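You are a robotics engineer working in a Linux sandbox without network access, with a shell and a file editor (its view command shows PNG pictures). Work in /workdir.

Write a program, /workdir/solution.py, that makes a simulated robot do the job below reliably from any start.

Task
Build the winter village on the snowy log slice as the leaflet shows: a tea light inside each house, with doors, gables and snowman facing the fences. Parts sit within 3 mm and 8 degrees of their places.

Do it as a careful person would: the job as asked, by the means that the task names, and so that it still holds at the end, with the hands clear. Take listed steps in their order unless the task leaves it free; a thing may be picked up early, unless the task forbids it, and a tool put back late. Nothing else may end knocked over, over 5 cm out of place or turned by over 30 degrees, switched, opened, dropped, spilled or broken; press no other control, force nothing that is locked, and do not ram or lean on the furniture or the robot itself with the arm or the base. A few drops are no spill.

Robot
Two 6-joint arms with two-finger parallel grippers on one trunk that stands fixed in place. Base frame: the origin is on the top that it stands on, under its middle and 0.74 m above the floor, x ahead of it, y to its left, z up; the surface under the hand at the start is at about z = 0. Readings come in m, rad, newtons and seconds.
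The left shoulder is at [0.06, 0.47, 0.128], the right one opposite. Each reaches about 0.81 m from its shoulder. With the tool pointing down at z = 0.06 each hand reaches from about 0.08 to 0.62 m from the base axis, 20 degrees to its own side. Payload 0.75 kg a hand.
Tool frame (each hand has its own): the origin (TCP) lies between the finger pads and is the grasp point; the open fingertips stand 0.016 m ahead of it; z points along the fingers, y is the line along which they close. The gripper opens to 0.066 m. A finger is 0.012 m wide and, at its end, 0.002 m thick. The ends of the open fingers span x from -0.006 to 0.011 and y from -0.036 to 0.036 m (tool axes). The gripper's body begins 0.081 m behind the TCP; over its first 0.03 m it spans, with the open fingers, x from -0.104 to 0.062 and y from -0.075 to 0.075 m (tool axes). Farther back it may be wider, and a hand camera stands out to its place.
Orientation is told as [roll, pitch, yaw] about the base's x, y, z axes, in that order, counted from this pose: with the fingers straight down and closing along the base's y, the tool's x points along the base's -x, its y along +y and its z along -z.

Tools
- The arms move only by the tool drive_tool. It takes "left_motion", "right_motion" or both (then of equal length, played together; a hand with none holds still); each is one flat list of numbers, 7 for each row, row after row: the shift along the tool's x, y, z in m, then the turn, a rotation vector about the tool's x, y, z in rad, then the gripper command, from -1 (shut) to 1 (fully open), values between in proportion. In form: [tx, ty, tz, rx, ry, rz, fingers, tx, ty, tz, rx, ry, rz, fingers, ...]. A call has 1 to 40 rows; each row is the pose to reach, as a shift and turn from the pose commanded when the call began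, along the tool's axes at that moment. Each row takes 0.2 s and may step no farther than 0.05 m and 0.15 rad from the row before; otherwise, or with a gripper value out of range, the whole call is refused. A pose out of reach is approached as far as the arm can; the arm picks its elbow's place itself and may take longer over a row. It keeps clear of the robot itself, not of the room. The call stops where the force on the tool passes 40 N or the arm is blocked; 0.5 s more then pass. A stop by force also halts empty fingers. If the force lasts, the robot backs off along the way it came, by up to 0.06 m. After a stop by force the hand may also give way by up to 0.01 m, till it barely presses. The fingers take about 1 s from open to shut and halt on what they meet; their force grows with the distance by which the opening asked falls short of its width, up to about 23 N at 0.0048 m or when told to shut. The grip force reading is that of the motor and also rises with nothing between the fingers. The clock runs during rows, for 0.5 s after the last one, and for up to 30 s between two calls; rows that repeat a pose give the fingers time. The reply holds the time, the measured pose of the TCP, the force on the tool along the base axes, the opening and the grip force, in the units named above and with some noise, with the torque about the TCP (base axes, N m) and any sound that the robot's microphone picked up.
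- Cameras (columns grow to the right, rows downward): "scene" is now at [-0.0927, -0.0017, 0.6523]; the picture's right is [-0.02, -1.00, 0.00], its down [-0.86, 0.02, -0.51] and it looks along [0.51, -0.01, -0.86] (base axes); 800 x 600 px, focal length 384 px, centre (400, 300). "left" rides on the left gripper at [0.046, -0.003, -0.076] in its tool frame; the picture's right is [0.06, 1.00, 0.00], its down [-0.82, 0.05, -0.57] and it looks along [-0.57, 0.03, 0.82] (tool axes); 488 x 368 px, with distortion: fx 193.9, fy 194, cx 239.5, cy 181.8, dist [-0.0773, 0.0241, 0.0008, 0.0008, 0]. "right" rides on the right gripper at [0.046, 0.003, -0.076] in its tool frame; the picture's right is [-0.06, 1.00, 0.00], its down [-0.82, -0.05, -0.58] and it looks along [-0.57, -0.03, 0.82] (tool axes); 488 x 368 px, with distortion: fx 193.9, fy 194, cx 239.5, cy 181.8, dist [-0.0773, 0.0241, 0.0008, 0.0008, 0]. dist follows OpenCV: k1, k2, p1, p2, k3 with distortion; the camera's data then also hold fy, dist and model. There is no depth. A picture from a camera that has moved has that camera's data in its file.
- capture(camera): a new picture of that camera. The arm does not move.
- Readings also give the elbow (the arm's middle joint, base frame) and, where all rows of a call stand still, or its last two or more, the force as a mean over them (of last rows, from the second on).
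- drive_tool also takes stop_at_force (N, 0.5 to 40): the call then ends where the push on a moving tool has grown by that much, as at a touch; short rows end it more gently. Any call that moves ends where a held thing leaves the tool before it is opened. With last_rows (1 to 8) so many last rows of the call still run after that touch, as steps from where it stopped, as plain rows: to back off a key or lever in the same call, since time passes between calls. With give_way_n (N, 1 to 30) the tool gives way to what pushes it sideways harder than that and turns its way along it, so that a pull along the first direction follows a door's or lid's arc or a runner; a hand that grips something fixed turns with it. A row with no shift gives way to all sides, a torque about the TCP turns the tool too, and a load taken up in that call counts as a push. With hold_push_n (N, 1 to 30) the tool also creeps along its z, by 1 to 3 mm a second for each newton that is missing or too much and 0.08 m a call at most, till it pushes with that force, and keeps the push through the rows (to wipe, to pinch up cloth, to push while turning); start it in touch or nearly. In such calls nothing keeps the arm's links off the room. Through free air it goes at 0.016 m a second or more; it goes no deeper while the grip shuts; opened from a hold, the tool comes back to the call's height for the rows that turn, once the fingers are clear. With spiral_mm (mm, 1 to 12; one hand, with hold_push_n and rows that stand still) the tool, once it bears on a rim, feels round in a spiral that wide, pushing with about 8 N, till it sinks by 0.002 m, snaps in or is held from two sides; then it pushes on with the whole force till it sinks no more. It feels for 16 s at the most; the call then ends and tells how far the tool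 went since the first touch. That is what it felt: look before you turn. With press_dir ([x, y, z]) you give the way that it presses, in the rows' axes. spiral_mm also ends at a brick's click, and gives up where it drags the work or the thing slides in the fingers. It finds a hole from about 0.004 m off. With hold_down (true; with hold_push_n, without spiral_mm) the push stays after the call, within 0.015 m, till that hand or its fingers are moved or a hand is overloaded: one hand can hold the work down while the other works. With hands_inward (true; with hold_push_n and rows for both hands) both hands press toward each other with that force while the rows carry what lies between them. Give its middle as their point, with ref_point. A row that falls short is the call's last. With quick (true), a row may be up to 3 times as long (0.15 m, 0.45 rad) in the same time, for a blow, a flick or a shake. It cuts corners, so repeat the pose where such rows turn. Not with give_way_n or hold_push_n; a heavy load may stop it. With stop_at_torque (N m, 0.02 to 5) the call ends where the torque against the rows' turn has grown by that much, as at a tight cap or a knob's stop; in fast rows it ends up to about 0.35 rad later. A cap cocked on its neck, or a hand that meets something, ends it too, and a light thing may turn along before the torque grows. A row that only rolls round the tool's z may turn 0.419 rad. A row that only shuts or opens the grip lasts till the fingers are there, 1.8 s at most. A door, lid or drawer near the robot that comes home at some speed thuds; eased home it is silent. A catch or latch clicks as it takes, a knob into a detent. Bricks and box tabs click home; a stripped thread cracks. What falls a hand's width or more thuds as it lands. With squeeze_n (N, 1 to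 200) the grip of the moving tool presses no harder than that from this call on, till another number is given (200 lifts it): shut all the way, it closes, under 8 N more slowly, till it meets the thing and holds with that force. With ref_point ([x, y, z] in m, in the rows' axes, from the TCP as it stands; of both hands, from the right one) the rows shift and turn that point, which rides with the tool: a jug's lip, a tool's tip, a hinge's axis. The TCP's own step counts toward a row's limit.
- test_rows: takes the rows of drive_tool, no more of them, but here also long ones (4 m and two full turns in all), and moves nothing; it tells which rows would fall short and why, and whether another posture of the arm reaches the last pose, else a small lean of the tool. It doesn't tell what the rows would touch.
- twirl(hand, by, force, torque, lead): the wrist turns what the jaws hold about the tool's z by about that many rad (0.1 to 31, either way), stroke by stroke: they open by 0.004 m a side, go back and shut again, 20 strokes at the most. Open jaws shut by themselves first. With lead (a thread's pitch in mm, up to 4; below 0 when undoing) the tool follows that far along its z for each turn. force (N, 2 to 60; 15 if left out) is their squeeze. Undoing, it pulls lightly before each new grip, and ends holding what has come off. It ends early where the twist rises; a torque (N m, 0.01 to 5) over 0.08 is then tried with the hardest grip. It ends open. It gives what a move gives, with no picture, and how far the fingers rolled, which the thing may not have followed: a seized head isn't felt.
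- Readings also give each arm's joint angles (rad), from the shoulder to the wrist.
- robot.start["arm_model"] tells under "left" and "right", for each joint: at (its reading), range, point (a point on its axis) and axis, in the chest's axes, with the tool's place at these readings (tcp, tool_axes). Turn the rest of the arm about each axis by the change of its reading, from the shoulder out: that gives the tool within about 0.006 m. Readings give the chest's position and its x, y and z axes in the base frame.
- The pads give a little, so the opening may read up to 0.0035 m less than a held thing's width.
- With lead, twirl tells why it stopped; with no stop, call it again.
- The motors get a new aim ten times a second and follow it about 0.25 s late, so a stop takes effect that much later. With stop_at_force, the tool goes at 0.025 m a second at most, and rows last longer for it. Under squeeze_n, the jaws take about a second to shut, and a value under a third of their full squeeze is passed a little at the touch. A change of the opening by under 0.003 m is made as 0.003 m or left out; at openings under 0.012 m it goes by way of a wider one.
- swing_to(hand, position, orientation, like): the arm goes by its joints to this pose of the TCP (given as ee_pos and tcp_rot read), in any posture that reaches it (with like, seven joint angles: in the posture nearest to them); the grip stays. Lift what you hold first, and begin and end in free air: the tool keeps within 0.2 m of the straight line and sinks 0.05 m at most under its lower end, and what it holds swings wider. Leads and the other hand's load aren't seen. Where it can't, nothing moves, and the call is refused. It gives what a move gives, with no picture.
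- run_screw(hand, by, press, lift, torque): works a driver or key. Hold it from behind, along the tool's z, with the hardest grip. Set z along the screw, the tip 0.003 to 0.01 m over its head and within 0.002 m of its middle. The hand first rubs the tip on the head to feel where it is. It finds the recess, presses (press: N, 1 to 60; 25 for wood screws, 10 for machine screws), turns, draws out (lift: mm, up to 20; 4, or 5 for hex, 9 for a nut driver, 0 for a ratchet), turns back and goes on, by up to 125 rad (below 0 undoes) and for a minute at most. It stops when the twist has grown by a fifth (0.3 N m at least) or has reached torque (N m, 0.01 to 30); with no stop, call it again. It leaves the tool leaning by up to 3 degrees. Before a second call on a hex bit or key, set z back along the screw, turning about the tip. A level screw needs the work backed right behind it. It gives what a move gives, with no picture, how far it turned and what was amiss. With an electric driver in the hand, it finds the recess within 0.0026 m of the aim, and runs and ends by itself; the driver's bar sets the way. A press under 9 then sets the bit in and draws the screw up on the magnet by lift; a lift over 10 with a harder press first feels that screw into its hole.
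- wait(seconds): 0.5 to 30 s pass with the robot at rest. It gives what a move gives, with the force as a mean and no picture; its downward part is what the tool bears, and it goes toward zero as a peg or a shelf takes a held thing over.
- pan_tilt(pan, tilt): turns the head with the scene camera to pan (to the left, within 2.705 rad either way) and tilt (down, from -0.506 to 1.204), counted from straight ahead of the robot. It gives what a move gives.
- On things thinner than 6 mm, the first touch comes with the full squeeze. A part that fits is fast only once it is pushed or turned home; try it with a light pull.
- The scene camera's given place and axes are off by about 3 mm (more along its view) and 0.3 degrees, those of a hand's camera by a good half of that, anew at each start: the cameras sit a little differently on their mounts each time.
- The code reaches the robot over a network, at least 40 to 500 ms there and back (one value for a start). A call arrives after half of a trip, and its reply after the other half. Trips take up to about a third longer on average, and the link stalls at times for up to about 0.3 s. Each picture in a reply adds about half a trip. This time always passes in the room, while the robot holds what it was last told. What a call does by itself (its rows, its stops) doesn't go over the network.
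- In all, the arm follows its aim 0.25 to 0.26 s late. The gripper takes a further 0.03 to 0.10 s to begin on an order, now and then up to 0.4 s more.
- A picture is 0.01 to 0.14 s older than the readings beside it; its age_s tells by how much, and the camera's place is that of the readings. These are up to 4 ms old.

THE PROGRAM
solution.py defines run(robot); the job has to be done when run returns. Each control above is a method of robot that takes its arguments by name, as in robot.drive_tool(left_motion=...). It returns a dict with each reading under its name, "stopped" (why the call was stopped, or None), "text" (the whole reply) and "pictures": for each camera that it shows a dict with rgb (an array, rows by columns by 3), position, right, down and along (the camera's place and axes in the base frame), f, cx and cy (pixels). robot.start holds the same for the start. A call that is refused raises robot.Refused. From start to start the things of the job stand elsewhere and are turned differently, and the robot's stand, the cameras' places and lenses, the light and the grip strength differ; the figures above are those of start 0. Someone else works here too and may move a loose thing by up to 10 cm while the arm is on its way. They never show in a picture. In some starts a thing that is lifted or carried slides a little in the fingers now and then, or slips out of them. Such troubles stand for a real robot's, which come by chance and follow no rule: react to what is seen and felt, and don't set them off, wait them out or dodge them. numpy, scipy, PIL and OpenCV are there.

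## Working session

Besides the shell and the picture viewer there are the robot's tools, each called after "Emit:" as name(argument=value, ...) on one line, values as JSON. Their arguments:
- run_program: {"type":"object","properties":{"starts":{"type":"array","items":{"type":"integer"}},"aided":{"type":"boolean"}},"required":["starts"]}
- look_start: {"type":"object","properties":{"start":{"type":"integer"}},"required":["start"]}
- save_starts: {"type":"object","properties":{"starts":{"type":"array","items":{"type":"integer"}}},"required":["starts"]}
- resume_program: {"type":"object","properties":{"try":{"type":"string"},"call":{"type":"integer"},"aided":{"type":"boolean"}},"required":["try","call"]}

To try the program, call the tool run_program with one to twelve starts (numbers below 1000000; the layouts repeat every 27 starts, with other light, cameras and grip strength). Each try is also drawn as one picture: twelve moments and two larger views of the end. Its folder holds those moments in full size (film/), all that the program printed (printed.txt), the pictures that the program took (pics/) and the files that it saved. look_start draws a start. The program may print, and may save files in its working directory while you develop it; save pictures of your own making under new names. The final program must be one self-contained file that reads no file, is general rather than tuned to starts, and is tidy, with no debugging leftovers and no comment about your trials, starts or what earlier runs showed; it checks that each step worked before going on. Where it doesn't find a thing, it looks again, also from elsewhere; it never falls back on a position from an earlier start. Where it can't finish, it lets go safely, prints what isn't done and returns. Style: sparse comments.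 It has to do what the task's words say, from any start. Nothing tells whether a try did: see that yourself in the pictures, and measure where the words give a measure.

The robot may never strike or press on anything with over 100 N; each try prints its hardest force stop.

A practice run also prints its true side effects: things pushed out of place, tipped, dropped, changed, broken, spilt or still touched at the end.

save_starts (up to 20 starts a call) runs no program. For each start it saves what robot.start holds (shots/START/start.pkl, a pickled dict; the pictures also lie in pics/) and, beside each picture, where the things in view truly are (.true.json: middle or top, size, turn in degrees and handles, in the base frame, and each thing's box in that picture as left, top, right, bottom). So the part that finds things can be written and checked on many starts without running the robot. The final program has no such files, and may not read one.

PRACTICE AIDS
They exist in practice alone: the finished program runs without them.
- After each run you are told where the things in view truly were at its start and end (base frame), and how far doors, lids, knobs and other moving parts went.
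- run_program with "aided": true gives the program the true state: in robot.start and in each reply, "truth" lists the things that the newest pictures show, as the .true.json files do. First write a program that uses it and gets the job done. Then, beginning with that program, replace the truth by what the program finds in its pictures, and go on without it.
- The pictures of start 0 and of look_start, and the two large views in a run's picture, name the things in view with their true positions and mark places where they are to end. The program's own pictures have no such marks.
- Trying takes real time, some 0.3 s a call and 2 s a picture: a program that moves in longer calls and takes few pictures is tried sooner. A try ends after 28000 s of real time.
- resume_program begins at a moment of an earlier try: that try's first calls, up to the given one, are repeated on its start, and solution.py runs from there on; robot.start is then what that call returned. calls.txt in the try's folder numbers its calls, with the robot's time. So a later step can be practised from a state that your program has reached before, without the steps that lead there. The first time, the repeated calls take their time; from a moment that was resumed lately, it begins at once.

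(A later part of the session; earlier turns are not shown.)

```bash
cd /workdir && cat src/e_space.py src/f_job.py dev/dv.py dev/rec.py dev/x1.py
```

```text
# ---------------------------------------------------------------- free space

class Relief:
    """The height of whatever stands at each place, also widened by several margins."""
    CELL, CORNER, SHAPE, MARGINS = 1.5, np.array([-90, -720]), (560, 960), (0, 1.5, 3, 4.5, 7.5, 12)

    def __init__(self, heights):
        self.heights = heights

    @classmethod
    def of_room(cls, board, village):
        cells = level(np.indices(cls.SHAPE).reshape(2, -1).T * cls.CELL + cls.CORNER, 0)
        x, y, _ = apply(inv(board), cells).T

        def within(xs, ys):
            return (x > xs[0]) & (x < xs[1]) & (y > ys[0]) & (y < ys[1])

        base = np.hypot(cells[:, 0] - 60, abs(cells[:, 1]) - 470)
        layers = [within(BOARD_X, BOARD_Y) * BOARD_HEIGHT, *[within(*r) * RACK_HEIGHT for r in RACKS],
                  (norm((apply(inv(village), cells)[:, :2] - [2, 0]) / SLICE_SIZE) < 1) * (BOARD_HEIGHT + SLICE_HEIGHT),
                  (abs(y) < 217) * np.clip((x - 170) * 2.25, 0, 285), ((x > 340) | (y > 640) | (norm(cells) < 55)) * 900,
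                  np.interp(base, (55, 60, 76, 80, 104, 106), (220, 95, 95, 22, 22, 0))]
        return cls(np.max(layers, 0).reshape(cls.SHAPE).astype(np.float32))

    def index(self, P):
        ij = np.clip((P[..., :2] - self.CORNER) / self.CELL + .5, 0, np.subtract(self.SHAPE, 1)).astype(np.int32)
        return ij[..., 0] * self.SHAPE[1] + ij[..., 1]

    def height(self, P):
        return self.heights.ravel()[self.index(P)]

    def including(self, bodies):
        heights = self.heights.copy()
        for mesh, T in bodies:
            P = apply(T, mesh.skin)
            np.maximum.at(heights.ravel(), self.index(P), P[:, 2])
        return Relief(cv2.morphologyEx(heights, cv2.MORPH_CLOSE, np.ones((3, 3))))

    @cached_property
    def widened(self):
        sizes = [2 * round(m / self.CELL) + 1 for m in self.MARGINS]
        return [cv2.dilate(self.heights, cv2.getStructuringElement(cv2.MORPH_ELLIPSE, (k, k))).ravel() for k in sizes]

    def clearance(self, P, above):
        """For each set of points the widest margin by which all stay clear, or -1."""
        at, z = self.index(P), P[..., 2] - above
        return np.max([np.where((z > h[at]).all(-1), m, -1) for m, h in zip(self.MARGINS, self.widened)], 0)

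    def room(self, arm, q, opening, above=1.5):
        """How clear the hand stays in each posture; -1 where it touches anything or the arm itself."""
        room = np.full(len(q), -1.)
        ok = np.flatnonzero(np.isfinite(q[:, 0]))
        if len(ok):
            q = q[ok]
            T = arm.tool(q)
            hand, wrist = apply(T, HAND_POINTS), point(T, -WRIST * Z)
            elbow = arm.shoulder + point(turn(Z, q[:, 0]) @ turn(Y, q[:, 1] + ELBOW_BEND), UPPER_ARM * Z)
            front = hand[:, HAND_POINTS[:, 2] > -150]
            apart = np.minimum(distance_to(front, arm.shoulder[None], elbow) - 20, distance_to(front, elbow, wrist)) > 30
            forearm = np.linspace(elbow, wrist, 8, axis=1)
            clear = np.minimum(self.clearance(apply(T, both(FINGER_POINTS, opening)), above), self.clearance(hand, above + 6) - 3)
            room[ok] = np.where(apart & (self.clearance(forearm, 55) > 10), np.maximum(clear, -1), -1)
        return room


def distance_to(P, a, b):
    """The least distance of each set of points from its segment."""
    P, d = P - a[:, None], (b - a)[:, None]
    return norm(P - d * np.clip((P * d).sum(-1) / (d * d).sum(-1), 0, 1)[..., None]).min(1)


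def raised(arm, q, height):
    T = arm.tool(q)
    up = arm.joints(shift(height * Z) @ T)
    if abs(up - q).max() < .9:
        return up
    return q - np.eye(6)[1] * height / max(norm(T[:2, 3] - arm.shoulder[:2]), 300)


def route(arm, goal, relief):
    """Postures that lead to the goal as low as is safe for the hand and its load."""
    def clear(a, b, need):
        q = np.linspace(a, b, 3 + int(abs(b - a) @ [50, 50, 40, 20, 20, 8]))
        if relief.room(arm, q, max(arm.width, arm.opening), 1 + need).min() < need:
            return False
        if arm.held is None or need < 5:
            return True
        return relief.clearance(apply(arm.tool(q) @ arm.held.in_hand, arm.held.mesh.corners), 10).min() >= need

    heights = (0, 20, 45, 75, 110, 150)
    pairs = sorted(itertools.product(heights, repeat=2), key=sum)
    for via in ([], [arm.joints(shift([330, 230 * arm.side, 230]) @ pose(POINTING_DOWN))]):
        for up, down in pairs:
            way = [raised(arm, arm.q, up)] + via + [raised(arm, goal, down)]
            if all(clear(a, b, 7) for a, b in zip(way, way[1:])) and (not down or clear(way[-1], goal, 1)):
                return way[not up:] + [goal] * bool(down)
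    raise Setback('no free way for the hand')


# ---------------------------------------------------------------- the job

# Target (x, y on the hand's own side), distance, heading and pitch of the first look around.
TOUR = (((330, 0), 270, -30, 10), ((330, 20), 250, -110, 20), ((320, 30), 240, 55, 0), ((380, 340), 280, 90, 18),
        ((380, 320), 300, 0, 25), ((370, 300), 290, -85, 28), ((330, 320), 280, -175, 15), ((170, 230), 260, -130, 10))
BOARD_POINTS = level(np.mgrid[-160:145:10, -390:395:10].reshape(2, -1).T, BOARD_HEIGHT)
BOARD_POINTS = BOARD_POINTS[norm(BOARD_POINTS[:, :2] / (SLICE_SIZE + 20)) > 1]
TABLE_MESH = Mesh(block(TABLE, (-260, 330), (-480, 480), (-5, 0)), trust=0)


class Job:
    def __init__(self, robot):
        self.robot = robot
        self.arms = [Arm(robot, 'left'), Arm(robot, 'right')]
        self.board = shift([330, 0, 0])
        self.village = self.board @ shift([-2, 0, BOARD_HEIGHT + SLICE_HEIGHT])
        self.ground = Relief.of_room(self.board, self.village)

    def fixtures(self):
        return [(HOLES, self.village), (SLICE, self.village), (BOARD_MESH, self.board), (LEAFLET, self.board),
                (TABLE_MESH, self.board)]

    def hand_view(self, arm):
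        picture = self.robot.capture(camera=arm.name)['pictures'][arm.name]
        view = View(picture, arm.camera(), [apply(arm.tool(), both(FINGER.quads, arm.width))])
        view.classify(apply(self.board, BOARD_POINTS))
        return view

    def scene_view(self):
        picture = self.robot.capture(camera='scene')['pictures']['scene']
        view = View(picture, camera_pose(picture))
        view.classify(apply(self.board, BOARD_POINTS))
        return view

    def travel(self, arm, q, relief):
        arm.follow(route(arm, q, relief))

    def park(self, arm, relief):
        self.travel(arm, arm.joints(shift([300, 430 * arm.side, 220]) @ pose(POINTING_DOWN)), relief)

    def survey(self):
        for arm in self.arms:
            self.park(arm, self.ground)
        scene = self.scene_view()
        align_camera(scene, self.fixtures(), spread(8, 8, 8, 1, 1, 1))
        views = [scene]
        high = Relief(np.maximum(self.ground.heights, 115))
        for arm in self.arms:
            tour = []
            for (x, y), distance, heading, pitch in TOUR:
                q = arm.joints(arm.looking([x, y * arm.side, 30], distance, heading * DEG * arm.side, pitch * DEG))
                if high.room(arm, q[None], OPEN)[0] < 7:
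                    note('skip', x, y, heading, q)
                    continue
                self.travel(arm, q, high)
                view = self.hand_view(arm)
                doubt = 4 / (1 + len(tour)) + .3
                seen = align_camera(view, self.fixtures(), spread(*[3 * doubt] * 3, *[doubt] * 3))
                arm.calibrate(view.T, seen)
                tour.append(view)
            views += tour
            self.park(arm, high)
        return views
import pickle,json,glob,time
import lib
from lib import *
from viz import save,grid,lab,camT,start,truth,lastrun
np.set_printoptions(precision=2,suppress=True,linewidth=170)
def mm(T): T=T.copy();T[:3,3]*=1000;return T
def draw(v,bodies,others=(),c=None,r=None,n=240,gain=1.25,dots=True):
    """zoomed overlay about body 0"""
    m,T=bodies[0];P=apply(inv(v.T),point(T,m.centre)[None] if c is None else np.array([c],float))[0]
    uv=v.pixels(P);r=(r or m.radius*1.15)*v.f/max(P[2],20);k=n/2/r
    s=-1 if v.f<300 else 1
    A=np.array([[s*k,0,n/2-s*k*uv[0]],[0,s*k,n/2-s*k*uv[1]]])
    im=np.clip(cv2.warpAffine(v.rgb*(.6+.4*v.free[...,None]),A,(n,n),flags=cv2.INTER_CUBIC)*gain,0,255).astype(np.uint8)
    if dots:
        C=Contour(v,list(bodies),list(others),2)
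        if len(C.P):
            w=C.errors(np.eye(4),.8)[3]
            for u,a in zip(C.uv@A[:,:2].T+A[:,2],w): cv2.circle(im,tuple((u*8).astype(int)),7,(0,255,0) if a>.5 else (255,0,255),-1,cv2.LINE_AA,3)
    return im
def show(T): return f"{T[:3,3].round(1)} yaw {yaw_of(T)/DEG:.1f} tilt {tilt_of(T)/DEG:.1f}"
NAME={'battery tea light':'tea light','red cottage':'red house','blue cottage':'blue house','white chapel':'white house','red gabled roof':'red roof','blue gabled roof':'blue roof','white gabled roof':'white roof','clock tower':'tower','tower spire':'spire','green village fir':'green fir','teal village fir':'teal fir','picket fence':'fence','snowman':'snowman','street lamp':'lamp'}
def tpose(t):
    n=NAME[t['name']];m=MESHES[n]
    return n,shift(np.array(t['centre'])*1e3)@turn(Z,(t['yaw']+90)*DEG)@shift([0,0,-m.centre[2]])
def record(run):
    L=[]
    with open(f'/workdir/runs/{run}/rec.pkl','rb') as f:
        while True:
            try: L.append(pickle.load(f))
            except Exception: return L
class Done(BaseException): pass
class Replay:
    class Refused(Exception): pass
    def __init__(s,run): s.L=record(run);s.start=s.L[0][2];s.i=1
    def __getattr__(s,n):
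        def call(**k):
            if s.i>=len(s.L): raise Done('end')
            m,kk,r,dt=s.L[s.i]
            if m!=n: raise Done(f'diverged at {s.i}: {n} vs {m}')
            s.i+=1
            if isinstance(r,str): raise s.Refused(r)
            return r
        return call
class Loose(Replay):
    def capture(s,camera):
        while s.i<len(s.L) and s.L[s.i][0]!='capture': s.i+=1
        if s.i>=len(s.L): raise Done('end')
        s.i+=1;return s.L[s.i-1][2]
    def drive_tool(s,**k):
        i=s.i
        while i<len(s.L) and s.L[i][0]!='capture': i+=1
        while s.L[i-1][0]=='capture': i-=1
        return s.L[i-1][2]

import sys as _sys, pickle as _pickle, time as _time, traceback as _tb, shutil as _sh
_LOG=[]
def note(*a): print(f'[{len(_LOG)}]',*a)
class _Rec:
    def __init__(s,r):
        s._r=r;s.Refused=r.Refused;s.start=r.start;s.f=open('rec.pkl','wb');s.put('start',{},r.start,0)
    def put(s,n,k,r,dt):
        _pickle.dump((n,k,r,dt),s.f);s.f.flush();_LOG.append(dt)
    def __getattr__(s,n):
        def call(**k):
            t=_time.time()
            try: r=getattr(s._r,n)(**k)
            except s._r.Refused as e: s.put(n,k,str(e),0);raise
            s.put(n,k,r,_time.time()-t);return r
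        return call
_main=globals().get('run')
def run(robot):
    out=_sys.stdout;_sys.stdout=open('log.txt','w',buffering=1);np.set_printoptions(precision=2,suppress=True,linewidth=200);t=_time.time()
    try: _sh.copy('/workdir/solution.py','prog.py')
    except Exception: pass
    try: _main(_Rec(robot))
    except Exception: _tb.print_exc(file=_sys.stdout);_tb.print_exc(file=out)
    print('END calls',len(_LOG),'wall',round(_time.time()-t),'in calls',round(sum(_LOG)));_sys.stdout=out
    print(''.join(open('log.txt').readlines()[-2:]))
def _main(robot):
    j=Job(robot);j.survey();j.scene_view()
    rng=np.random.default_rng(int(_time.time()));L=[]
    for arm in j.arms:
        for p,pitch in (((330,0,130),0),((160,300,130),0),((400,330,160),0),((340,-90,140),20)):
            q=arm.joints(shift(np.array(p)*[1,arm.side,1])@turn(Z,-arm.side*np.pi/2*(pitch>0))@turn(Y,-pitch*DEG)@pose(POINTING_DOWN))
            if rng.random()<.5: continue
            j.travel(arm,q,j.ground);a0=arm.aim.copy()
            for k in range(8):
                b=(arm.q.copy(),arm.aim.copy())
                arm.send((arm.aim+np.sign(a0-arm.aim+rng.normal(size=6)*.02)*rng.random(6)*[.02,.05,.04,.03,.03,.03])[None]);L.append((arm.side,*b,arm.q.copy(),arm.aim.copy()))
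        j.park(arm,j.ground)
    _pickle.dump(L,open('fr.pkl','wb'))
```

```bash
cd /workdir && cat dev/fr.py dev/viz.py dev/t7.py dev/t9.py dev/t5.py dev/t6.py; cat tab.py; ls shots/0 shots/0/pics; python -c "
import json;d=json.load(open('shots/0/pics/000_scene.true.json'));print(json.dumps(d)[:2500])"
```

```text
from dv import *
def moves(run):
    L=record(run)
    class R: start=L[0][2]
    A={n:Arm(R,n) for n in('left','right')};out=[]
    for a in A.values(): a.aim=a.q.copy()
    for n,k,r,dt in L:
        if n!='drive_tool' or isinstance(r,str): continue
        h='left' if 'left_motion' in k else 'right';a=A[h];rows=np.array(k[h+'_motion']).reshape(-1,7)
        aims=inverse(a.shoulder,forward(a.shoulder,a.aim)@pose(rot(rows[:,3:6]),rows[:,:3]*1000))
        q0,a0=a.q.copy(),a.aim.copy();a.read(r)
        if not np.isfinite(aims).all(): break
        a.aim=aims[-1] if not r['stopped'] else a.q.copy()
        al=np.r_[[a0],aims];d=np.diff(al,axis=0);d=d[abs(d).max(1)>1e-6]
        out.append(dict(h=h,q0=q0,a0=a0,q=a.q.copy(),a=a.aim.copy(),n=len(rows),last=d[-3:].sum(0) if len(d) else np.zeros(6),w=a.width,g=rows[-1,6]))
    return out
def torque(q):
    T=forward(np.zeros(3),q);r=np.c_[np.cos(q[:,0]),np.sin(q[:,0]),0*q[:,0]]
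    tz=T[:,:3,2];F=turn(Z,q[:,0])@turn(Y,q[:,1]+q[:,2]);ax3=F[:,:3,2];ax4=(F@turn(Z,q[:,3]))[:,:3,1];m=np.cross(tz,-Z);mx=np.cross(T[:,:3,0],-Z)
    return np.c_[np.sin(q[:,1]+ELBOW_BEND),np.sin(q[:,1]+q[:,2]),(tz*r).sum(1),(m*ax3).sum(1),(m*ax4).sum(1),(mx*ax3).sum(1),(mx*ax4).sum(1),(mx*tz).sum(1)]
if __name__=='__main__':
  M=[]
  for i,s in enumerate((0,7,13,17,23,8)):
    for m in moves(f'009_start{s}'): m['id']=2*i+(m['h']=='right');M.append(m)
  q,a,q0,a0,last=(np.array([m[k] for m in M]) for k in('q','a','q0','a0','last'));ids=np.array([m['id'] for m in M]);n=np.array([m['n'] for m in M]);e=(q-a)*1000;tq=torque(q)
  im=np.zeros((600,1500,3),np.uint8)
  for j,cols in enumerate([[],[0,1,2],[1,2],[3,5],[4,6],[7]]):
    sg=np.sign(q-q0)[:,j];ok=(abs(q-q0)[:,j]>.003)&(np.sign(last[:,j])==sg)&(abs(last[:,j])>.002)
    A=np.c_[-sg,-sg*(n==1),tq[:,cols],-sg[:,None]*abs(tq[:,cols[:2]]),np.eye(12)[ids]]
    x=least_squares(lambda x:np.r_[(A@x-e[:,j])[ok],x*.01],np.zeros(A.shape[1]),loss='soft_l1',f_scale=1.5).x;r=(e[:,j]-A@x)
    print(j,'fric',x[:2],'sag',x[2:2+len(cols)],'loadfric',x[2+len(cols):-12],'bias',x[-12:].round(),'rms',r[ok&(n>1)].std().round(1),r[ok&(n==1)].std().round(1))
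    print('    per-arm fric',np.array([-(r*sg)[ok&(ids==i)].mean() for i in range(12)]).round(1))
    ec=e[:,j]-np.eye(12)[ids]@x[-12:]-tq[:,cols]@x[2:2+len(cols)]
    for k in range(len(M)): cv2.circle(im,(int(250+j%3*500+np.arcsinh((q-q0)[k,j]*200)*35),int(150+j//3*300-ec[k]*4)),2,(255,255,0) if n[k]==1 else (0,255,255),-1)
    cv2.line(im,(j%3*500,150+j//3*300),(j%3*500+480,150+j//3*300),(90,90,90))
  save('/tmp/a.png',im)
import numpy as np, cv2, pickle, glob, json
def camT(p):
    T=np.eye(4);R=np.array([p['right'],p['down'],p['along']]).T
    u,_,v=np.linalg.svd(R);T[:3,:3]=u@v;T[:3,3]=p['position'];return T
def proj(p,T,P):
    X=(np.asarray(P,float)-T[:3,3])@T[:3,:3];x=X[...,0]/X[...,2];y=X[...,1]/X[...,2]
    if 'dist' in p:
        k1,k2,p1,p2,k3=p['dist'];r=x*x+y*y;s=1+r*(k1+r*(k2+r*k3))
        x,y=x*s+2*p1*x*y+p2*(r+2*x*x),y*s+p1*(r+2*y*y)+2*p2*x*y
    return np.stack([x*p['f']+p['cx'],y*p.get('fy',p['f'])+p['cy']],-1)
def ortho(p,T,z,x0,x1,y0,y1,res):
    xs=np.arange(x1,x0,-res);ys=np.arange(y1,y0,-res)
    P=np.stack([*np.meshgrid(xs,ys,indexing='ij'),np.full((len(xs),len(ys)),z)],-1)
    uv=proj(p,T,P).astype(np.float32)
    return cv2.remap(p['rgb'],uv[...,0],uv[...,1],cv2.INTER_CUBIC)
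def save(n,im): cv2.imwrite(n,np.ascontiguousarray(im[...,::-1]))
def grid(ims,n):
    H=max(i.shape[0] for i in ims);W=max(i.shape[1] for i in ims)
    ims=[cv2.copyMakeBorder(i,0,H-i.shape[0],0,W-i.shape[1],cv2.BORDER_CONSTANT) for i in ims]
    ims=ims+[np.zeros_like(ims[0])]*(-len(ims)%n)
    return np.vstack([np.hstack(ims[i:i+n]) for i in range(0,len(ims),n)])
def lab(im,t):
    im=np.ascontiguousarray(im);cv2.putText(im,str(t),(3,14),0,.5,(255,255,0),1);return im
def lastrun(): return sorted(glob.glob('/workdir/runs/*/'))[-1]
def start(s): return pickle.load(open(f'/workdir/shots/{s}/start.pkl','rb'))
def truth(s):
    seen={}
    for c in ['scene','left','right']:
        for t in json.load(open(f'/workdir/shots/{s}/pics/000_{c}.true.json'))['things']: seen[(t['name'],tuple(t['centre']))]=t
    return list(seen.values())
from old import *
PAL=np.array([[60,70,90],[110,85,70],[200,200,200],[255,255,255],[255,0,0],[0,80,255],[255,255,0],[0,0,0],[90,40,0],[255,160,60],[220,190,140],[0,120,0],[0,200,200],[0,255,80],[255,90,0],[120,0,120],[255,0,255]],np.uint8)
gx,gy=np.meshgrid(np.arange(-160,145,8.),np.arange(-390,395,8.));P=np.c_[gx.ravel(),gy.ravel(),np.full(gx.size,12.)];P=P[(norm(P[:,:2]/(SLICE_SIZE+20))>1)]+[330,0,0]
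ims=[]
def add(v,sl=np.s_[:,:]):
    t=time.time();v.classify(P);print(time.time()-t);c=v.colours;im=(((c**3).T@PAL)/(c**3).sum(0)[:,None]).reshape(v.rgb.shape).astype(np.uint8)
    ims.append(np.hstack([v.rgb[sl],im[sl]]))
for s in (7,15):
    p=start(s)['pictures']['scene'];add(View(p,mm(camT(p))),np.s_[170:420,160:648])
for s,h in ((13,'left'),(21,'right'),(17,'left'),(9,'right')):
    p=start(s)['pictures'][h];add(View(p,mm(camT(p))),np.s_[250::-1,::-1])
V=views('007',[13,55,31,67])
for v in V:
    if v: add(v,np.s_[250::-1,::-1])
save('/tmp/a.png',grid(ims,2))
from dv import *
lib.note=lambda *a:None
out={};ims=[]
for s in (0,7,13,17,23,8):
    j=Job(Loose(f'009_start{s}'));aims={a.name:[] for a in j.arms}
    cal=Arm.calibrate
    def c2(self,T,seen): aims[self.name].append((self.q.copy(),self.aim.copy(),T.copy(),seen));cal(self,T,seen)
    Arm.calibrate=c2
    V=j.survey();Arm.calibrate=cal
    for a in j.arms: out[s,a.name]=(a.shoulder,a.mount,aims[a.name]);print(s,a.name,a.mount[:3,3],a.errors[:6]/DEG,a.errors[6:9],a.errors[12:])
    if 0:
        for v in V[9:]: ims.append(draw(v,j.fixtures()[:4],c=point(v.T,[0,0,200]),r=250,n=600,gain=1.5)[170:530])
pickle.dump(out,open('/tmp/cal.pkl','wb'))

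from old import *
data=[]
def gather(v,bodies,ground,tag):
    # gain
    S=ground[0][1];gx,gy=np.meshgrid(np.arange(-160,145,8.),np.arange(-390,395,8.));P=np.c_[gx.ravel(),gy.ravel(),np.full(gx.size,-30.)]
    P=P[(norm(P[:,:2]/(SLICE_SIZE+35))>1)];P=apply(S,P);P=P[v.shows(P)]
    if len(P)<50: return
    gain=np.median(v.rgb.reshape(-1,3)[v.index(v.pixels(apply(inv(v.T),P)))],0)/[100,107,115]
    lab_=np.full(v.free.shape,-1);nz=np.zeros(v.free.shape);dep=np.full(v.free.shape,np.inf);who=np.full(v.free.shape,-1)
    for k,(m,T) in enumerate(bodies+ground):
        q=apply(T,m.quads);ij=np.argwhere(v.cover(q)&(v.free>0))
        if not len(ij): continue
        qc=apply(inv(v.T),q)
        for ch in np.array_split(ij,1+len(ij)//20000):
            d,f=cast(qc,v.rays(ch[:,::-1].astype(float)));ok=d<dep[ch[:,0],ch[:,1]];i,j=ch[ok].T
            dep[i,j]=d[ok];lab_[i,j]=m.material[f[ok]];nz[i,j]=(m.normal@T[2,:3])[f[ok]];who[i,j]=k
    K=np.ones((3,3),np.uint8);l8=(lab_+1).astype(np.uint8);pure=(cv2.erode(l8,K)==cv2.dilate(l8,K))&(lab_>=0)
    for m in np.unique(lab_[pure]):
      for gr in (0,1):
        ij=np.argwhere(pure&(lab_==m)&((who>=len(bodies))==gr))
        if not len(ij): continue
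        ij=ij[np.random.permutation(len(ij))[:300]];i,j=ij.T
        data.append(np.c_[v.rgb[i,j],np.tile(gain,(len(i),1)),np.full(len(i),m),nz[i,j],np.full(len(i),tag),np.full(len(i),gr)])
TAB=Mesh(block(TABLE,(-250,230),(-340,340),(-5,0)));TAB=Mesh(block(TABLE,(-250,-170),(-340,340),(-5,0)),block(TABLE,(-60,300),(400,470),(-5,0)),block(TABLE,(150,300),(230,400),(-5,0)),block(TABLE,(150,300),(-440,-230),(-5,0)))
def ground(T): B=T@shift([0,0,-42]);return [(HOLES,T),(SLICE,T),(BOARD_MESH,B),(TAB,B)]
for s in range(0,31):
    p=start(s)['pictures']['scene'];v=View(p,mm(camT(p)));tr=truth(s);c=np.array([t for t in tr if 'slice' in t['name']][0]['centre'])*1e3
    T=shift([c[0],c[1],42]);bs=ground(T)
    M,_=refine(bs[:3],[v],spread(3,3,5,.3,.3,.3),frame=v.T,widths=(3,2,1.3,.8));v.T=inv(M)@v.T
    B=[tpose(t) for t in tr if t['name'] in NAME and t['tilt']==0];B=[(MESHES[n],T) for n,T in B]+[(MESHES['lamp'],shift([c[0]-10,c[1]-205,12])),(MESHES['fence'],shift([c[0]-120,c[1]-345,12]))]
    gather(v,B,bs,s)
B=[(MESHES[n],T) for n,T in pickle.load(open('/tmp/B1.pkl','rb'))];B[14]=(B[14][0],shift([210.5,-255,12]));B.append((B[14][0],shift([210.5,-345,12])))
g=ground(shift([329.4,1.4,41.6]))
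for v in views('007',range(71))+views('006'):
    if v and v.tag!='leaf' : 
        Bv=[(m,refine([(m,T)],[v],spread(2,2,1,.3,.3,1),widths=(2,1),others=g)[0]@T) for m,T in B];gather(v,Bv,g,100)
D=np.concatenate(data);np.save('/tmp/col.npy',D)
from dv import *
D=np.load('/tmp/col.npy');names='BOARD TABLE WHITE RED BLUE YELLOW BLACK BROWN WOOD HOLE FIR TEAL GREEN ORANGE DOOR'.split()
c=np.log(D[:,:3]/D[:,3:6]+20);F=np.c_[c.mean(1),c[:,0]-c[:,2],c[:,1]-(c[:,0]+c[:,2])/2]
print('gains',np.percentile(D[D[:,8]==100,3],[0,10,50,90,100]))
ims=[]
for m,n in enumerate(names):
    for h in (0,1):
        k=(D[:,6]==m)&((D[:,8]==100)==h)
        if k.sum(): print(n,h,k.sum(),*[np.percentile(F[k,i],[5,25,50,75,95]) for i in range(3)])
    k=np.flatnonzero(D[:,6]==m);k=k[np.random.permutation(len(k))[:3000]]
    im=np.full((240,480,3),40,np.uint8)
    for x0,(a,b) in ((0,(F[k,1]*100+120,(5.9-F[k,0])*80)),(240,(F[k,1]*100+120,120-F[k,2]*200))):
        im[np.clip(b,0,239).astype(int),np.clip(a,0,239).astype(int)+x0]=np.clip(D[k,:3]/D[k,3:6]*1.3+40,0,255)
        im[::4,x0+120]=90
    im[120,240::4]=90;im[int((5.9-np.log(127))*80),:240:4]=90
    ims.append(lab(im,n))
save('/tmp/a.png',grid(ims,3))
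import json,sys,glob,collections
D=collections.defaultdict(list)
for s in range(0,31):
    seen={}
    for c in ['scene','left','right']:
        for t in json.load(open(f'shots/{s}/pics/000_{c}.true.json'))['things']:
            k=(t['name'],tuple(t.get('centre',t.get('top',[]))))
            seen[k]=t
    for k,t in sorted(seen.items()):
        D[t['name']].append((s,t))
for n,l in D.items():
    print(n,len(l),l[0][1]['size'])
    print('   '+' | '.join(f"{s}:{t['centre'][0]*1000:.0f},{t['centre'][1]*1000:.0f},{t['centre'][2]*1000:.0f} y{t['yaw']:.0f}"+(f" T{t['tilt']}" if t['tilt'] else '') for s,t in l))
shots/0:
pics
start.pkl

shots/0/pics:
000_left.json
000_left.png
000_left.true.json
000_right.json
000_right.png
000_right.true.json
000_scene.json
000_scene.png
000_scene.true.json
{"time_s": 0.0, "things": [{"name": "snowy log slice", "centre": [0.33, 0.0, 0.027], "size": [0.31, 0.22, 0.03], "yaw": -90.0, "tilt": 0, "foot_top_z": [0.012, 0.042], "box": [316, 230, 476, 331]}, {"name": "battery tea light", "centre": [0.114, 0.342, 0.018], "size": [0.035, 0.035, 0.036], "yaw": 79.0, "tilt": 0, "foot_top_z": [0.0, 0.036], "box": [185, 381, 210, 404]}, {"name": "red cottage", "centre": [0.498, 0.368, 0.032], "size": [0.048, 0.048, 0.046], "yaw": -108.0, "tilt": 33, "foot_top_z": [0.0, 0.064], "box": [206, 200, 241, 230]}, {"name": "red gabled roof", "centre": [0.469, -0.42, 0.026], "size": [0.058, 0.051, 0.04], "yaw": 72.0, "tilt": 29, "foot_top_z": [-0.005, 0.058], "box": [574, 206, 597, 237]}, {"name": "battery tea light", "centre": [0.175, 0.07, 0.03], "size": [0.035, 0.035, 0.036], "yaw": -87.0, "tilt": 0, "foot_top_z": [0.012, 0.048], "box": [347, 342, 368, 364]}, {"name": "white chapel", "centre": [0.3, 0.389, 0.035], "size": [0.048, 0.048, 0.046], "yaw": 158.0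, "tilt": 0, "foot_top_z": [0.012, 0.058], "box": [166, 272, 214, 312]}, {"name": "white gabled roof", "centre": [0.371, -0.247, 0.032], "size": [0.058, 0.051, 0.04], "yaw": -90.0, "tilt": 0, "foot_top_z": [0.012, 0.052], "box": [501, 240, 534, 270]}, {"name": "battery tea light", "centre": [0.126, 0.177, 0.018], "size": [0.035, 0.035, 0.036], "yaw": -27.0, "tilt": 0, "foot_top_z": [0.0, 0.036], "box": [284, 372, 307, 395]}, {"name": "blue cottage", "centre": [0.398, 0.387, 0.035], "size": [0.048, 0.048, 0.046], "yaw": 152.0, "tilt": 0, "foot_top_z": [0.012, 0.058], "box": [181, 231, 225, 270]}, {"name": "blue gabled roof", "centre": [0.307, -0.419, 0.026], "size": [0.058, 0.051, 0.04], "yaw": 176.0, "tilt": 23, "foot_top_z": [-0.003, 0.054], "box": [594, 270, 630, 302]}, {"name": "clock tower", "centre": [0.375, 0.197, 0.058], "size": [0.026, 0.026, 0.091], "yaw": 140.0, "tilt": 0, "foot_top_z": [0.012, 0.103], "box": [280, 232, 308, 272]}, {"name": "tower spire", "centre": [0.282, -0.193, 0.041], "size": [0.029, 0.029, 0.057], "yaw": -84.0, "tilt": 0, "foot_top_z": [0.012, 0.069], "box": [487, 283, 507, 307]}, {"name": "green village fir", "centre": [0.32, 0.275, 0.055], "size": [0.036, 0.036, 0.085], "yaw": -90.0, "tilt": 0, "foot_top_z": [0.012, 0.097], "box": [240, 262, 262, 291]}, {"name": "green village fir", "centre": [0.31, 0.205, 0.055], "size": [0.036, 0.036, 0.085], "yaw": -90.0, "tilt": 0, "foot_top_z": [0.012, 0.097], "box": [277, 266, 298, 294]}, {"name": "teal
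```

View /workdir/start0/pics/000_scene.png

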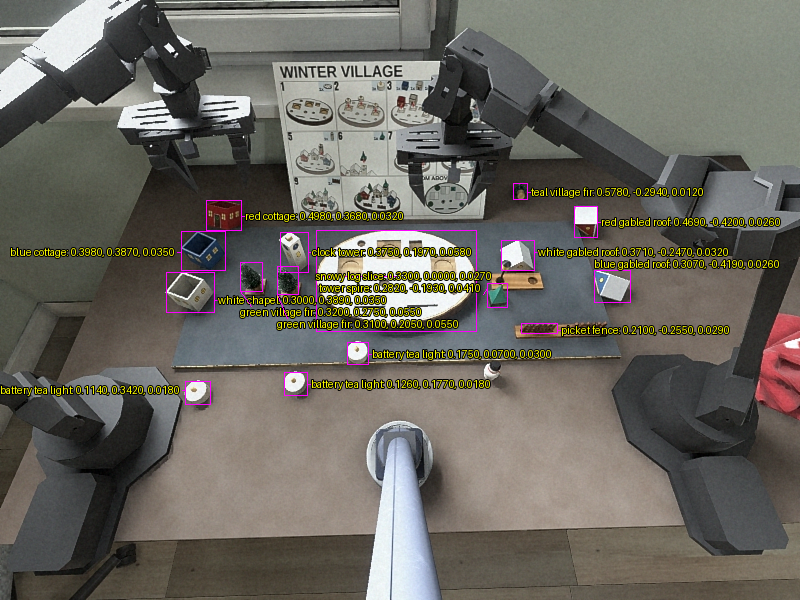

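```bash
cd /workdir && sed -i 's/range(0,31)/range(0,27)/' tab.py && python tab.py | grep -v "^   0:330" | cut -c1-1500
```

```text
battery tea light 81 [0.035, 0.035, 0.036]
   0:114,342,18 y79 | 0:126,177,18 y-27 | 0:175,70,30 y-87 | 1:115,244,18 y-9 | 1:132,323,18 y-25 | 1:237,293,30 y27 | 2:169,302,30 y-168 | 2:184,49,30 y-108 | 2:188,-45,30 y10 | 3:127,173,18 y-149 | 3:140,275,18 y149 | 3:199,419,18 y119 | 4:131,297,18 y23 | 4:177,0,30 y-18 | 4:209,269,30 y-179 | 5:127,252,18 y149 | 5:206,396,30 y132 | 5:235,242,30 y-92 | 6:120,137,18 y115 | 6:145,-22,24 y-36 T31 | 6:218,383,30 y5 | 7:146,312,24 y150 T35 | 7:180,2,30 y-119 | 7:242,381,30 y160 | 8:178,279,30 y169 | 8:188,391,30 y42 | 8:264,433,17 y179 T90 | 9:170,-75,30 y79 | 9:170,312,30 y22 | 9:242,268,30 y-70 | 10:164,23,30 y-66 | 10:166,189,30 y-120 | 10:192,363,30 y145 | 11:134,201,18 y-112 | 11:143,328,24 y-68 T27 | 11:163,129,30 y16 | 12:118,299,18 y61 | 12:144,-74,24 y-135 T29 | 12:144,24,24 y-97 T29 | 13:146,113,24 y-176 T37 | 13:204,418,23 y108 T25 | 13:208,208,30 y148 | 14:146,207,24 y-168 T38 | 14:207,339,30 y-87 | 14:265,269,30 y-7 | 15:127,336,18 y-6 | 15:144,243,24 y-59 T28 | 15:145,73,24 y-71 T32 | 16:142,160,23 y-150 T26 | 16:143,359,24 y85 T28 | 16:248,235,30 y-171 | 17:143,263,24 y49 T28 | 17:163,78,30 y16 | 17:223,383,30 y-60 | 18:131,190,18 y95 | 18:174,109,30 y95 | 18:177,317,30 y-91 | 19:123,169,18 y-100 | 19:177,60,30 y-35 | 19:188,324,30 y-122 | 20:180,360,30 y-140 | 20:185,139,30 y95 | 20:260,309,30 y-174 | 21:130,266,18 y142 | 21:137,134,18 y101 | 21:221,416,24 y87 T29 | 22:144,199,24 y106 T29 | 22:176,258,30 y28 | 22:200,377,30 y120 | 23:135,335,18 y117 | 23:143,159
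blue cottage 27 [0.048, 0.048, 0.046]
   0:398,387,35 y152 | 1:272,362,35 y131 | 2:351,347,35 y-30 | 3:286,344,35 y105 | 4:295,340,35 y-154 | 5:333,384,35 y54 | 6:286,346,35 y-113 | 7:320,355,35 y-82 | 8:353,357,35 y77 | 9:479,362,35 y103 | 10:292,382,35 y139 | 11:333,372,35 y54 | 12:356,351,35 y167 | 13:329,412,32 y137 T19 | 14:307,398,35 y-64 | 15:294,345,35 y-95 | 16:301,379,35 y134 | 17:278,311,35 y65 | 18:339,392,35 y55 | 19:281,315,35 y-132 | 20:337,349,35 y-148 | 21:371,354,35 y-123 | 22:336,365,35 y-3 | 23:304,374,35 y-127 | 24:294,417,31 y39 T16 | 25:288,387,35 y35 | 26:319,346,35 y-82
blue gabled roof 27 [0.058, 0.051, 0.04]
   0:307,-419,26 y176 T23 | 1:304,-392,32 y174 | 2:307,-415,28 y131 T20 | 3:348,-331,32 y88 | 4:320,-355,32 y-10 | 5:320,-355,32 y-10 | 6:289,-391,32 y-92 | 7:288,-415,27 y-68 T22 | 8:274,-366,32 y133 | 9:303,-382,32 y97 | 10:301,-334,32 y155 | 11:307,-399,32 y66 | 12:313,-385,32 y-137 | 13:269,-416,27 y-98 T31 | 14:320,-414,28 y164 T23 | 15:279,-359,32 y7 | 16:288,-377,32 y-61 | 17:271,-348,32 y140 | 18:333,-321,32 y84 | 19:302,-387,32 y94 | 20:351,-364,32 y111 | 21:280,-348,32 y0 | 22:289,-369,32 y63 | 23:320,-355,32 y-10 | 24:320,-355,32 y-10 | 25:320,-355,32 y-10 | 26:284,-386,32 y115
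clock tower 27 [0.026, 0.026, 0.091]
   0:375,197,58 y140 | 1:423,197,58 y-90 | 2:425,195,58 y-90 | 3:446,182,58 y168 | 4:385,187,58 y-61 | 5:425,195,58 y-90 | 6:398,183,58 y176 | 7:425,195,58 y-90 | 8:425,195,58 y-90 | 9:346,193,58 y-23 | 10:386,207,58 y85 | 11:425,195,58 y-90 | 12:425,195,58 y-90 | 13:425,195,58 y-90 | 14:422,215,58 y-105 | 15:363,190,58 y22 | 16:425,195,58 y-90 | 17:425,195,58 y-90 | 18:419,218,58 y-108 | 19:425,195,58 y-90 | 20:349,187,58 y-4 | 21:358,218,58 y89 | 22:425,195,58 y-90 | 23:443,186,58 y-15 | 24:372,199,58 y-60 | 25:363,192,58 y123 | 26:424,186,58 y-90
green village fir 54 [0.036, 0.036, 0.085]
   0:310,205,55 y-90 | 0:320,275,55 y-90 | 1:308,207,55 y-90 | 1:475,385,55 y-138 | 2:269,189,55 y85 | 2:291,268,55 y-165 | 3:278,270,55 y-67 | 3:348,200,55 y-105 | 4:310,205,55 y-90 | 4:320,275,55 y-90 | 5:300,305,55 y153 | 5:310,205,55 y-90 | 6:293,266,55 y-8 | 6:342,212,55 y-97 | 7:271,282,55 y-22 | 7:360,208,55 y-29 | 8:289,282,55 y-104 | 8:360,203,55 y98 | 9:277,367,55 y94 | 9:283,198,55 y167 | 10:310,205,55 y-90 | 10:434,281,55 y21 | 11:275,266,55 y-135 | 11:280,201,55 y9 | 12:287,277,55 y55 | 12:310,205,55 y-90 | 13:277,212,55 y-135 | 13:320,275,55 y-90 | 14:351,193,55 y175 | 14:396,300,55 y94 | 15:310,205,55 y-90 | 15:375,286,55 y-9 | 16:310,205,55 y-90 | 16:364,244,55 y91 | 17:280,218,55 y-57 | 17:600,240,14 y91 T104 | 18:310,205,55 y-90 | 18:378,312,55 y-111 | 19:276,206,55 y-96 | 19:358,283,55 y-177 | 20:282,205,55 y162 | 20:378,267,55 y-79 | 21:320,275,55 y-90 | 21:435,212,55 y-127 | 22:276,395,55 y103 | 22:310,205,55 y-90 | 23:293,260,55 y-175 | 23:310,205,55 y-90 | 24:310,205,55 y-90 | 24:453,338,55 y2 | 25:310,205,55 y-90 | 25:320,275,55 y-90 | 26:319,266,55 y-90 | 26:335,185,55 y-120
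picket fence 28 [0.056, 0.004, 0.034]
   0:210,-255,29 y-90 | 1:209,-253,29 y-90 | 2:210,-255,29 y-90 | 3:210,-255,29 y-90 | 4:210,-255,29 y-90 | 5:210,-255,29 y-90 | 6:210,-255,29 y-90 | 7:210,-255,29 y-90 | 8:210,-255,29 y-90 | 9:210,-255,29 y-90 | 10:210,-255,29 y-90 | 11:210,-345,29 y-90 | 11:210,-255,29 y-90 | 12:210,-255,29 y-90 | 13:210,-255,29 y-90 | 14:210,-255,29 y-90 | 15:210,-255,29 y-90 | 16:210,-255,29 y-90 | 17:210,-255,29 y-90 | 18:210,-255,29 y-90 | 19:210,-255,29 y-90 | 20:210,-255,29 y-90 | 21:210,-255,29 y-90 | 22:210,-255,29 y-90 | 23:210,-255,29 y-90 | 24:210,-255,29 y-90 | 25:210,-255,29 y-90 | 26:209,-264,29 y-90
red cottage 27 [0.048, 0.048, 0.046]
   0:498,368,32 y-108 T33 | 1:396,389,35 y77 | 2:449,378,35 y17 | 3:458,354,35 y-24 | 4:489,393,31 y85 T15 | 5:380,250,35 y167 | 6:475,375,35 y141 | 7:473,375,35 y-35 | 8:495,351,32 y148 T17 | 9:403,388,35 y55 | 10:400,359,35 y-66 | 11:498,362,31 y-42 T16 | 12:478,407,30 y166 T15 | 13:430,377,35 y-104 | 14:400,418,30 y1 T21 | 15:382,353,35 y13 | 16:432,383,35 y5 | 17:403,390,35 y-169 | 18:428,421,30 y121 T15 | 19:502,382,31 y-64 T26 | 20:423,397,35 y179 | 21:458,416,31 y-25 T17 | 22:479,372,35 y-107 | 23:392,355,35 y17 | 24:386,367,35 y6 | 25:473,396,31 y70 T17 | 26:400,294,35 y85
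red gabled roof 26 [0.058, 0.051, 0.04]
   0:469,-420,26 y72 T29 | 1:390,-364,32 y159 | 2:467,-381,32 y-104 | 3:451,-353,32 y-91 | 4:440,-418,26 y-97 T27 | 5:440,-371,32 y68 | 6:406,-376,32 y-59 | 7:463,-371,32 y-18 | 8:464,-367,32 y42 | 9:449,-349,32 y-53 | 10:448,-421,26 y-84 T23 | 12:420,-355,32 y-85 | 13:420,-355,32 y-85 | 14:432,-360,32 y-165 | 15:471,-418,26 y98 T25 | 16:448,-417,26 y-2 T25 | 17:381,-411,29 y-117 T26 | 18:420,-355,32 y-85 | 19:390,-392,32 y73 | 20:491,-319,29 y-36 T24 | 21:464,-377,32 y-174 | 22:498,-351,26 y-175 T26 | 23:417,-420,27 y-155 T32 | 24:449,-417,26 y-93 T26 | 25:432,-349,32 y167 | 26:459,-382,32 y20
snowy log slice 27 [0.31, 0.22, 0.03]
teal village fir 27 [0.029, 0.029, 0.062]
   0:578,-294,12 y84 T106 | 1:280,-285,43 y17 | 2:383,-336,43 y5 | 3:320,-270,43 y-90 | 4:293,-280,43 y-31 | 5:320,-270,43 y-90 | 6:359,-274,43 y0 | 7:326,-304,43 y71 | 8:320,-270,43 y-90 | 9:362,-349,43 y109 | 10:395,-242,43 y-122 | 11:284,-296,43 y169 | 12:370,-263,43 y-44 | 13:565,-338,12 y-104 T106 | 14:312,-304,43 y113 | 15:367,-384,43 y-30 | 16:276,-292,43 y-140 | 17:347,-316,43 y-133 | 18:489,-352,31 y-29 | 19:344,-297,43 y57 | 20:283,-269,43 y-157 | 21:287,-264,43 y107 | 22:283,-291,43 y42 | 23:456,-335,43 y163 | 24:285,-260,43 y-54 | 25:280,-251,43 y90 | 26:489,-275,31 y-125
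tower spire 27 [0.029, 0.029, 0.057]
   0:282,-193,41 y-84 | 1:362,-192,41 y-165 | 2:430,-185,41 y-70 | 3:449,-192,41 y-86 | 4:386,-190,41 y-94 | 5:418,-188,41 y-130 | 6:396,-182,41 y3 | 7:365,-189,41 y-156 | 8:397,-201,41 y-14 | 9:430,-185,41 y-70 | 10:382,-186,41 y-174 | 11:430,-185,41 y-70 | 12:400,-188,41 y-24 | 13:380,-200,41 y-65 | 14:384,-189,41 y-13 | 15:278,-190,41 y-162 | 16:430,-185,41 y-70 | 17:430,-185,41 y-70 | 18:373,-188,41 y-138 | 19:423,-204,41 y-92 | 20:430,-185,41 y-70 | 21:430,-185,41 y-70 | 22:430,-185,41 y-70 | 23:430,-185,41 y-70 | 24:277,-196,41 y-117 | 25:369,-184,41 y-7 | 26:429,-194,41 y-70
white chapel 27 [0.048, 0.048, 0.046]
   0:300,389,35 y158 | 1:392,299,35 y14 | 2:475,261,35 y127 | 3:420,272,35 y-170 | 4:395,304,35 y101 | 5:468,261,35 y-99 | 6:420,272,35 y-170 | 7:450,253,35 y111 | 8:502,251,30 y-169 T21 | 9:461,272,35 y-142 | 10:491,364,32 y127 T19 | 11:398,277,35 y136 | 12:403,277,35 y74 | 13:386,272,35 y-158 | 14:468,308,35 y175 | 15:467,286,35 y-148 | 16:450,252,35 y-84 | 17:394,268,35 y53 | 18:460,291,35 y97 | 19:406,366,35 y-131 | 20:440,276,35 y-83 | 21:400,281,35 y-180 | 22:420,272,35 y-170 | 23:533,307,24 y-13 T90 | 24:433,253,35 y74 | 25:453,266,35 y117 | 26:495,262,31 y-10 T20
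white gabled roof 27 [0.058, 0.051, 0.04]
   0:371,-247,32 y-90 | 1:419,-263,32 y-100 | 2:420,-265,32 y-100 | 3:420,-265,32 y-100 | 4:404,-316,32 y-114 | 5:420,-265,32 y-100 | 6:420,-265,32 y-100 | 7:383,-420,27 y-155 T32 | 8:479,-264,32 y-144 | 9:420,-265,32 y-100 | 10:458,-286,32 y-88 | 11:420,-265,32 y-100 | 12:450,-285,32 y-3 | 13:390,-267,32 y95 | 14:433,-274,32 y-85 | 15:402,-275,32 y102 | 16:385,-262,32 y-60 | 17:420,-265,32 y-100 | 18:420,-265,32 y-100 | 19:420,-265,32 y-100 | 20:380,-276,32 y-74 | 21:394,-248,32 y-164 | 22:388,-264,32 y27 | 23:455,-261,32 y54 | 24:367,-275,32 y20 T2 | 25:420,-265,32 y-100 | 26:415,-262,32 y-149
```

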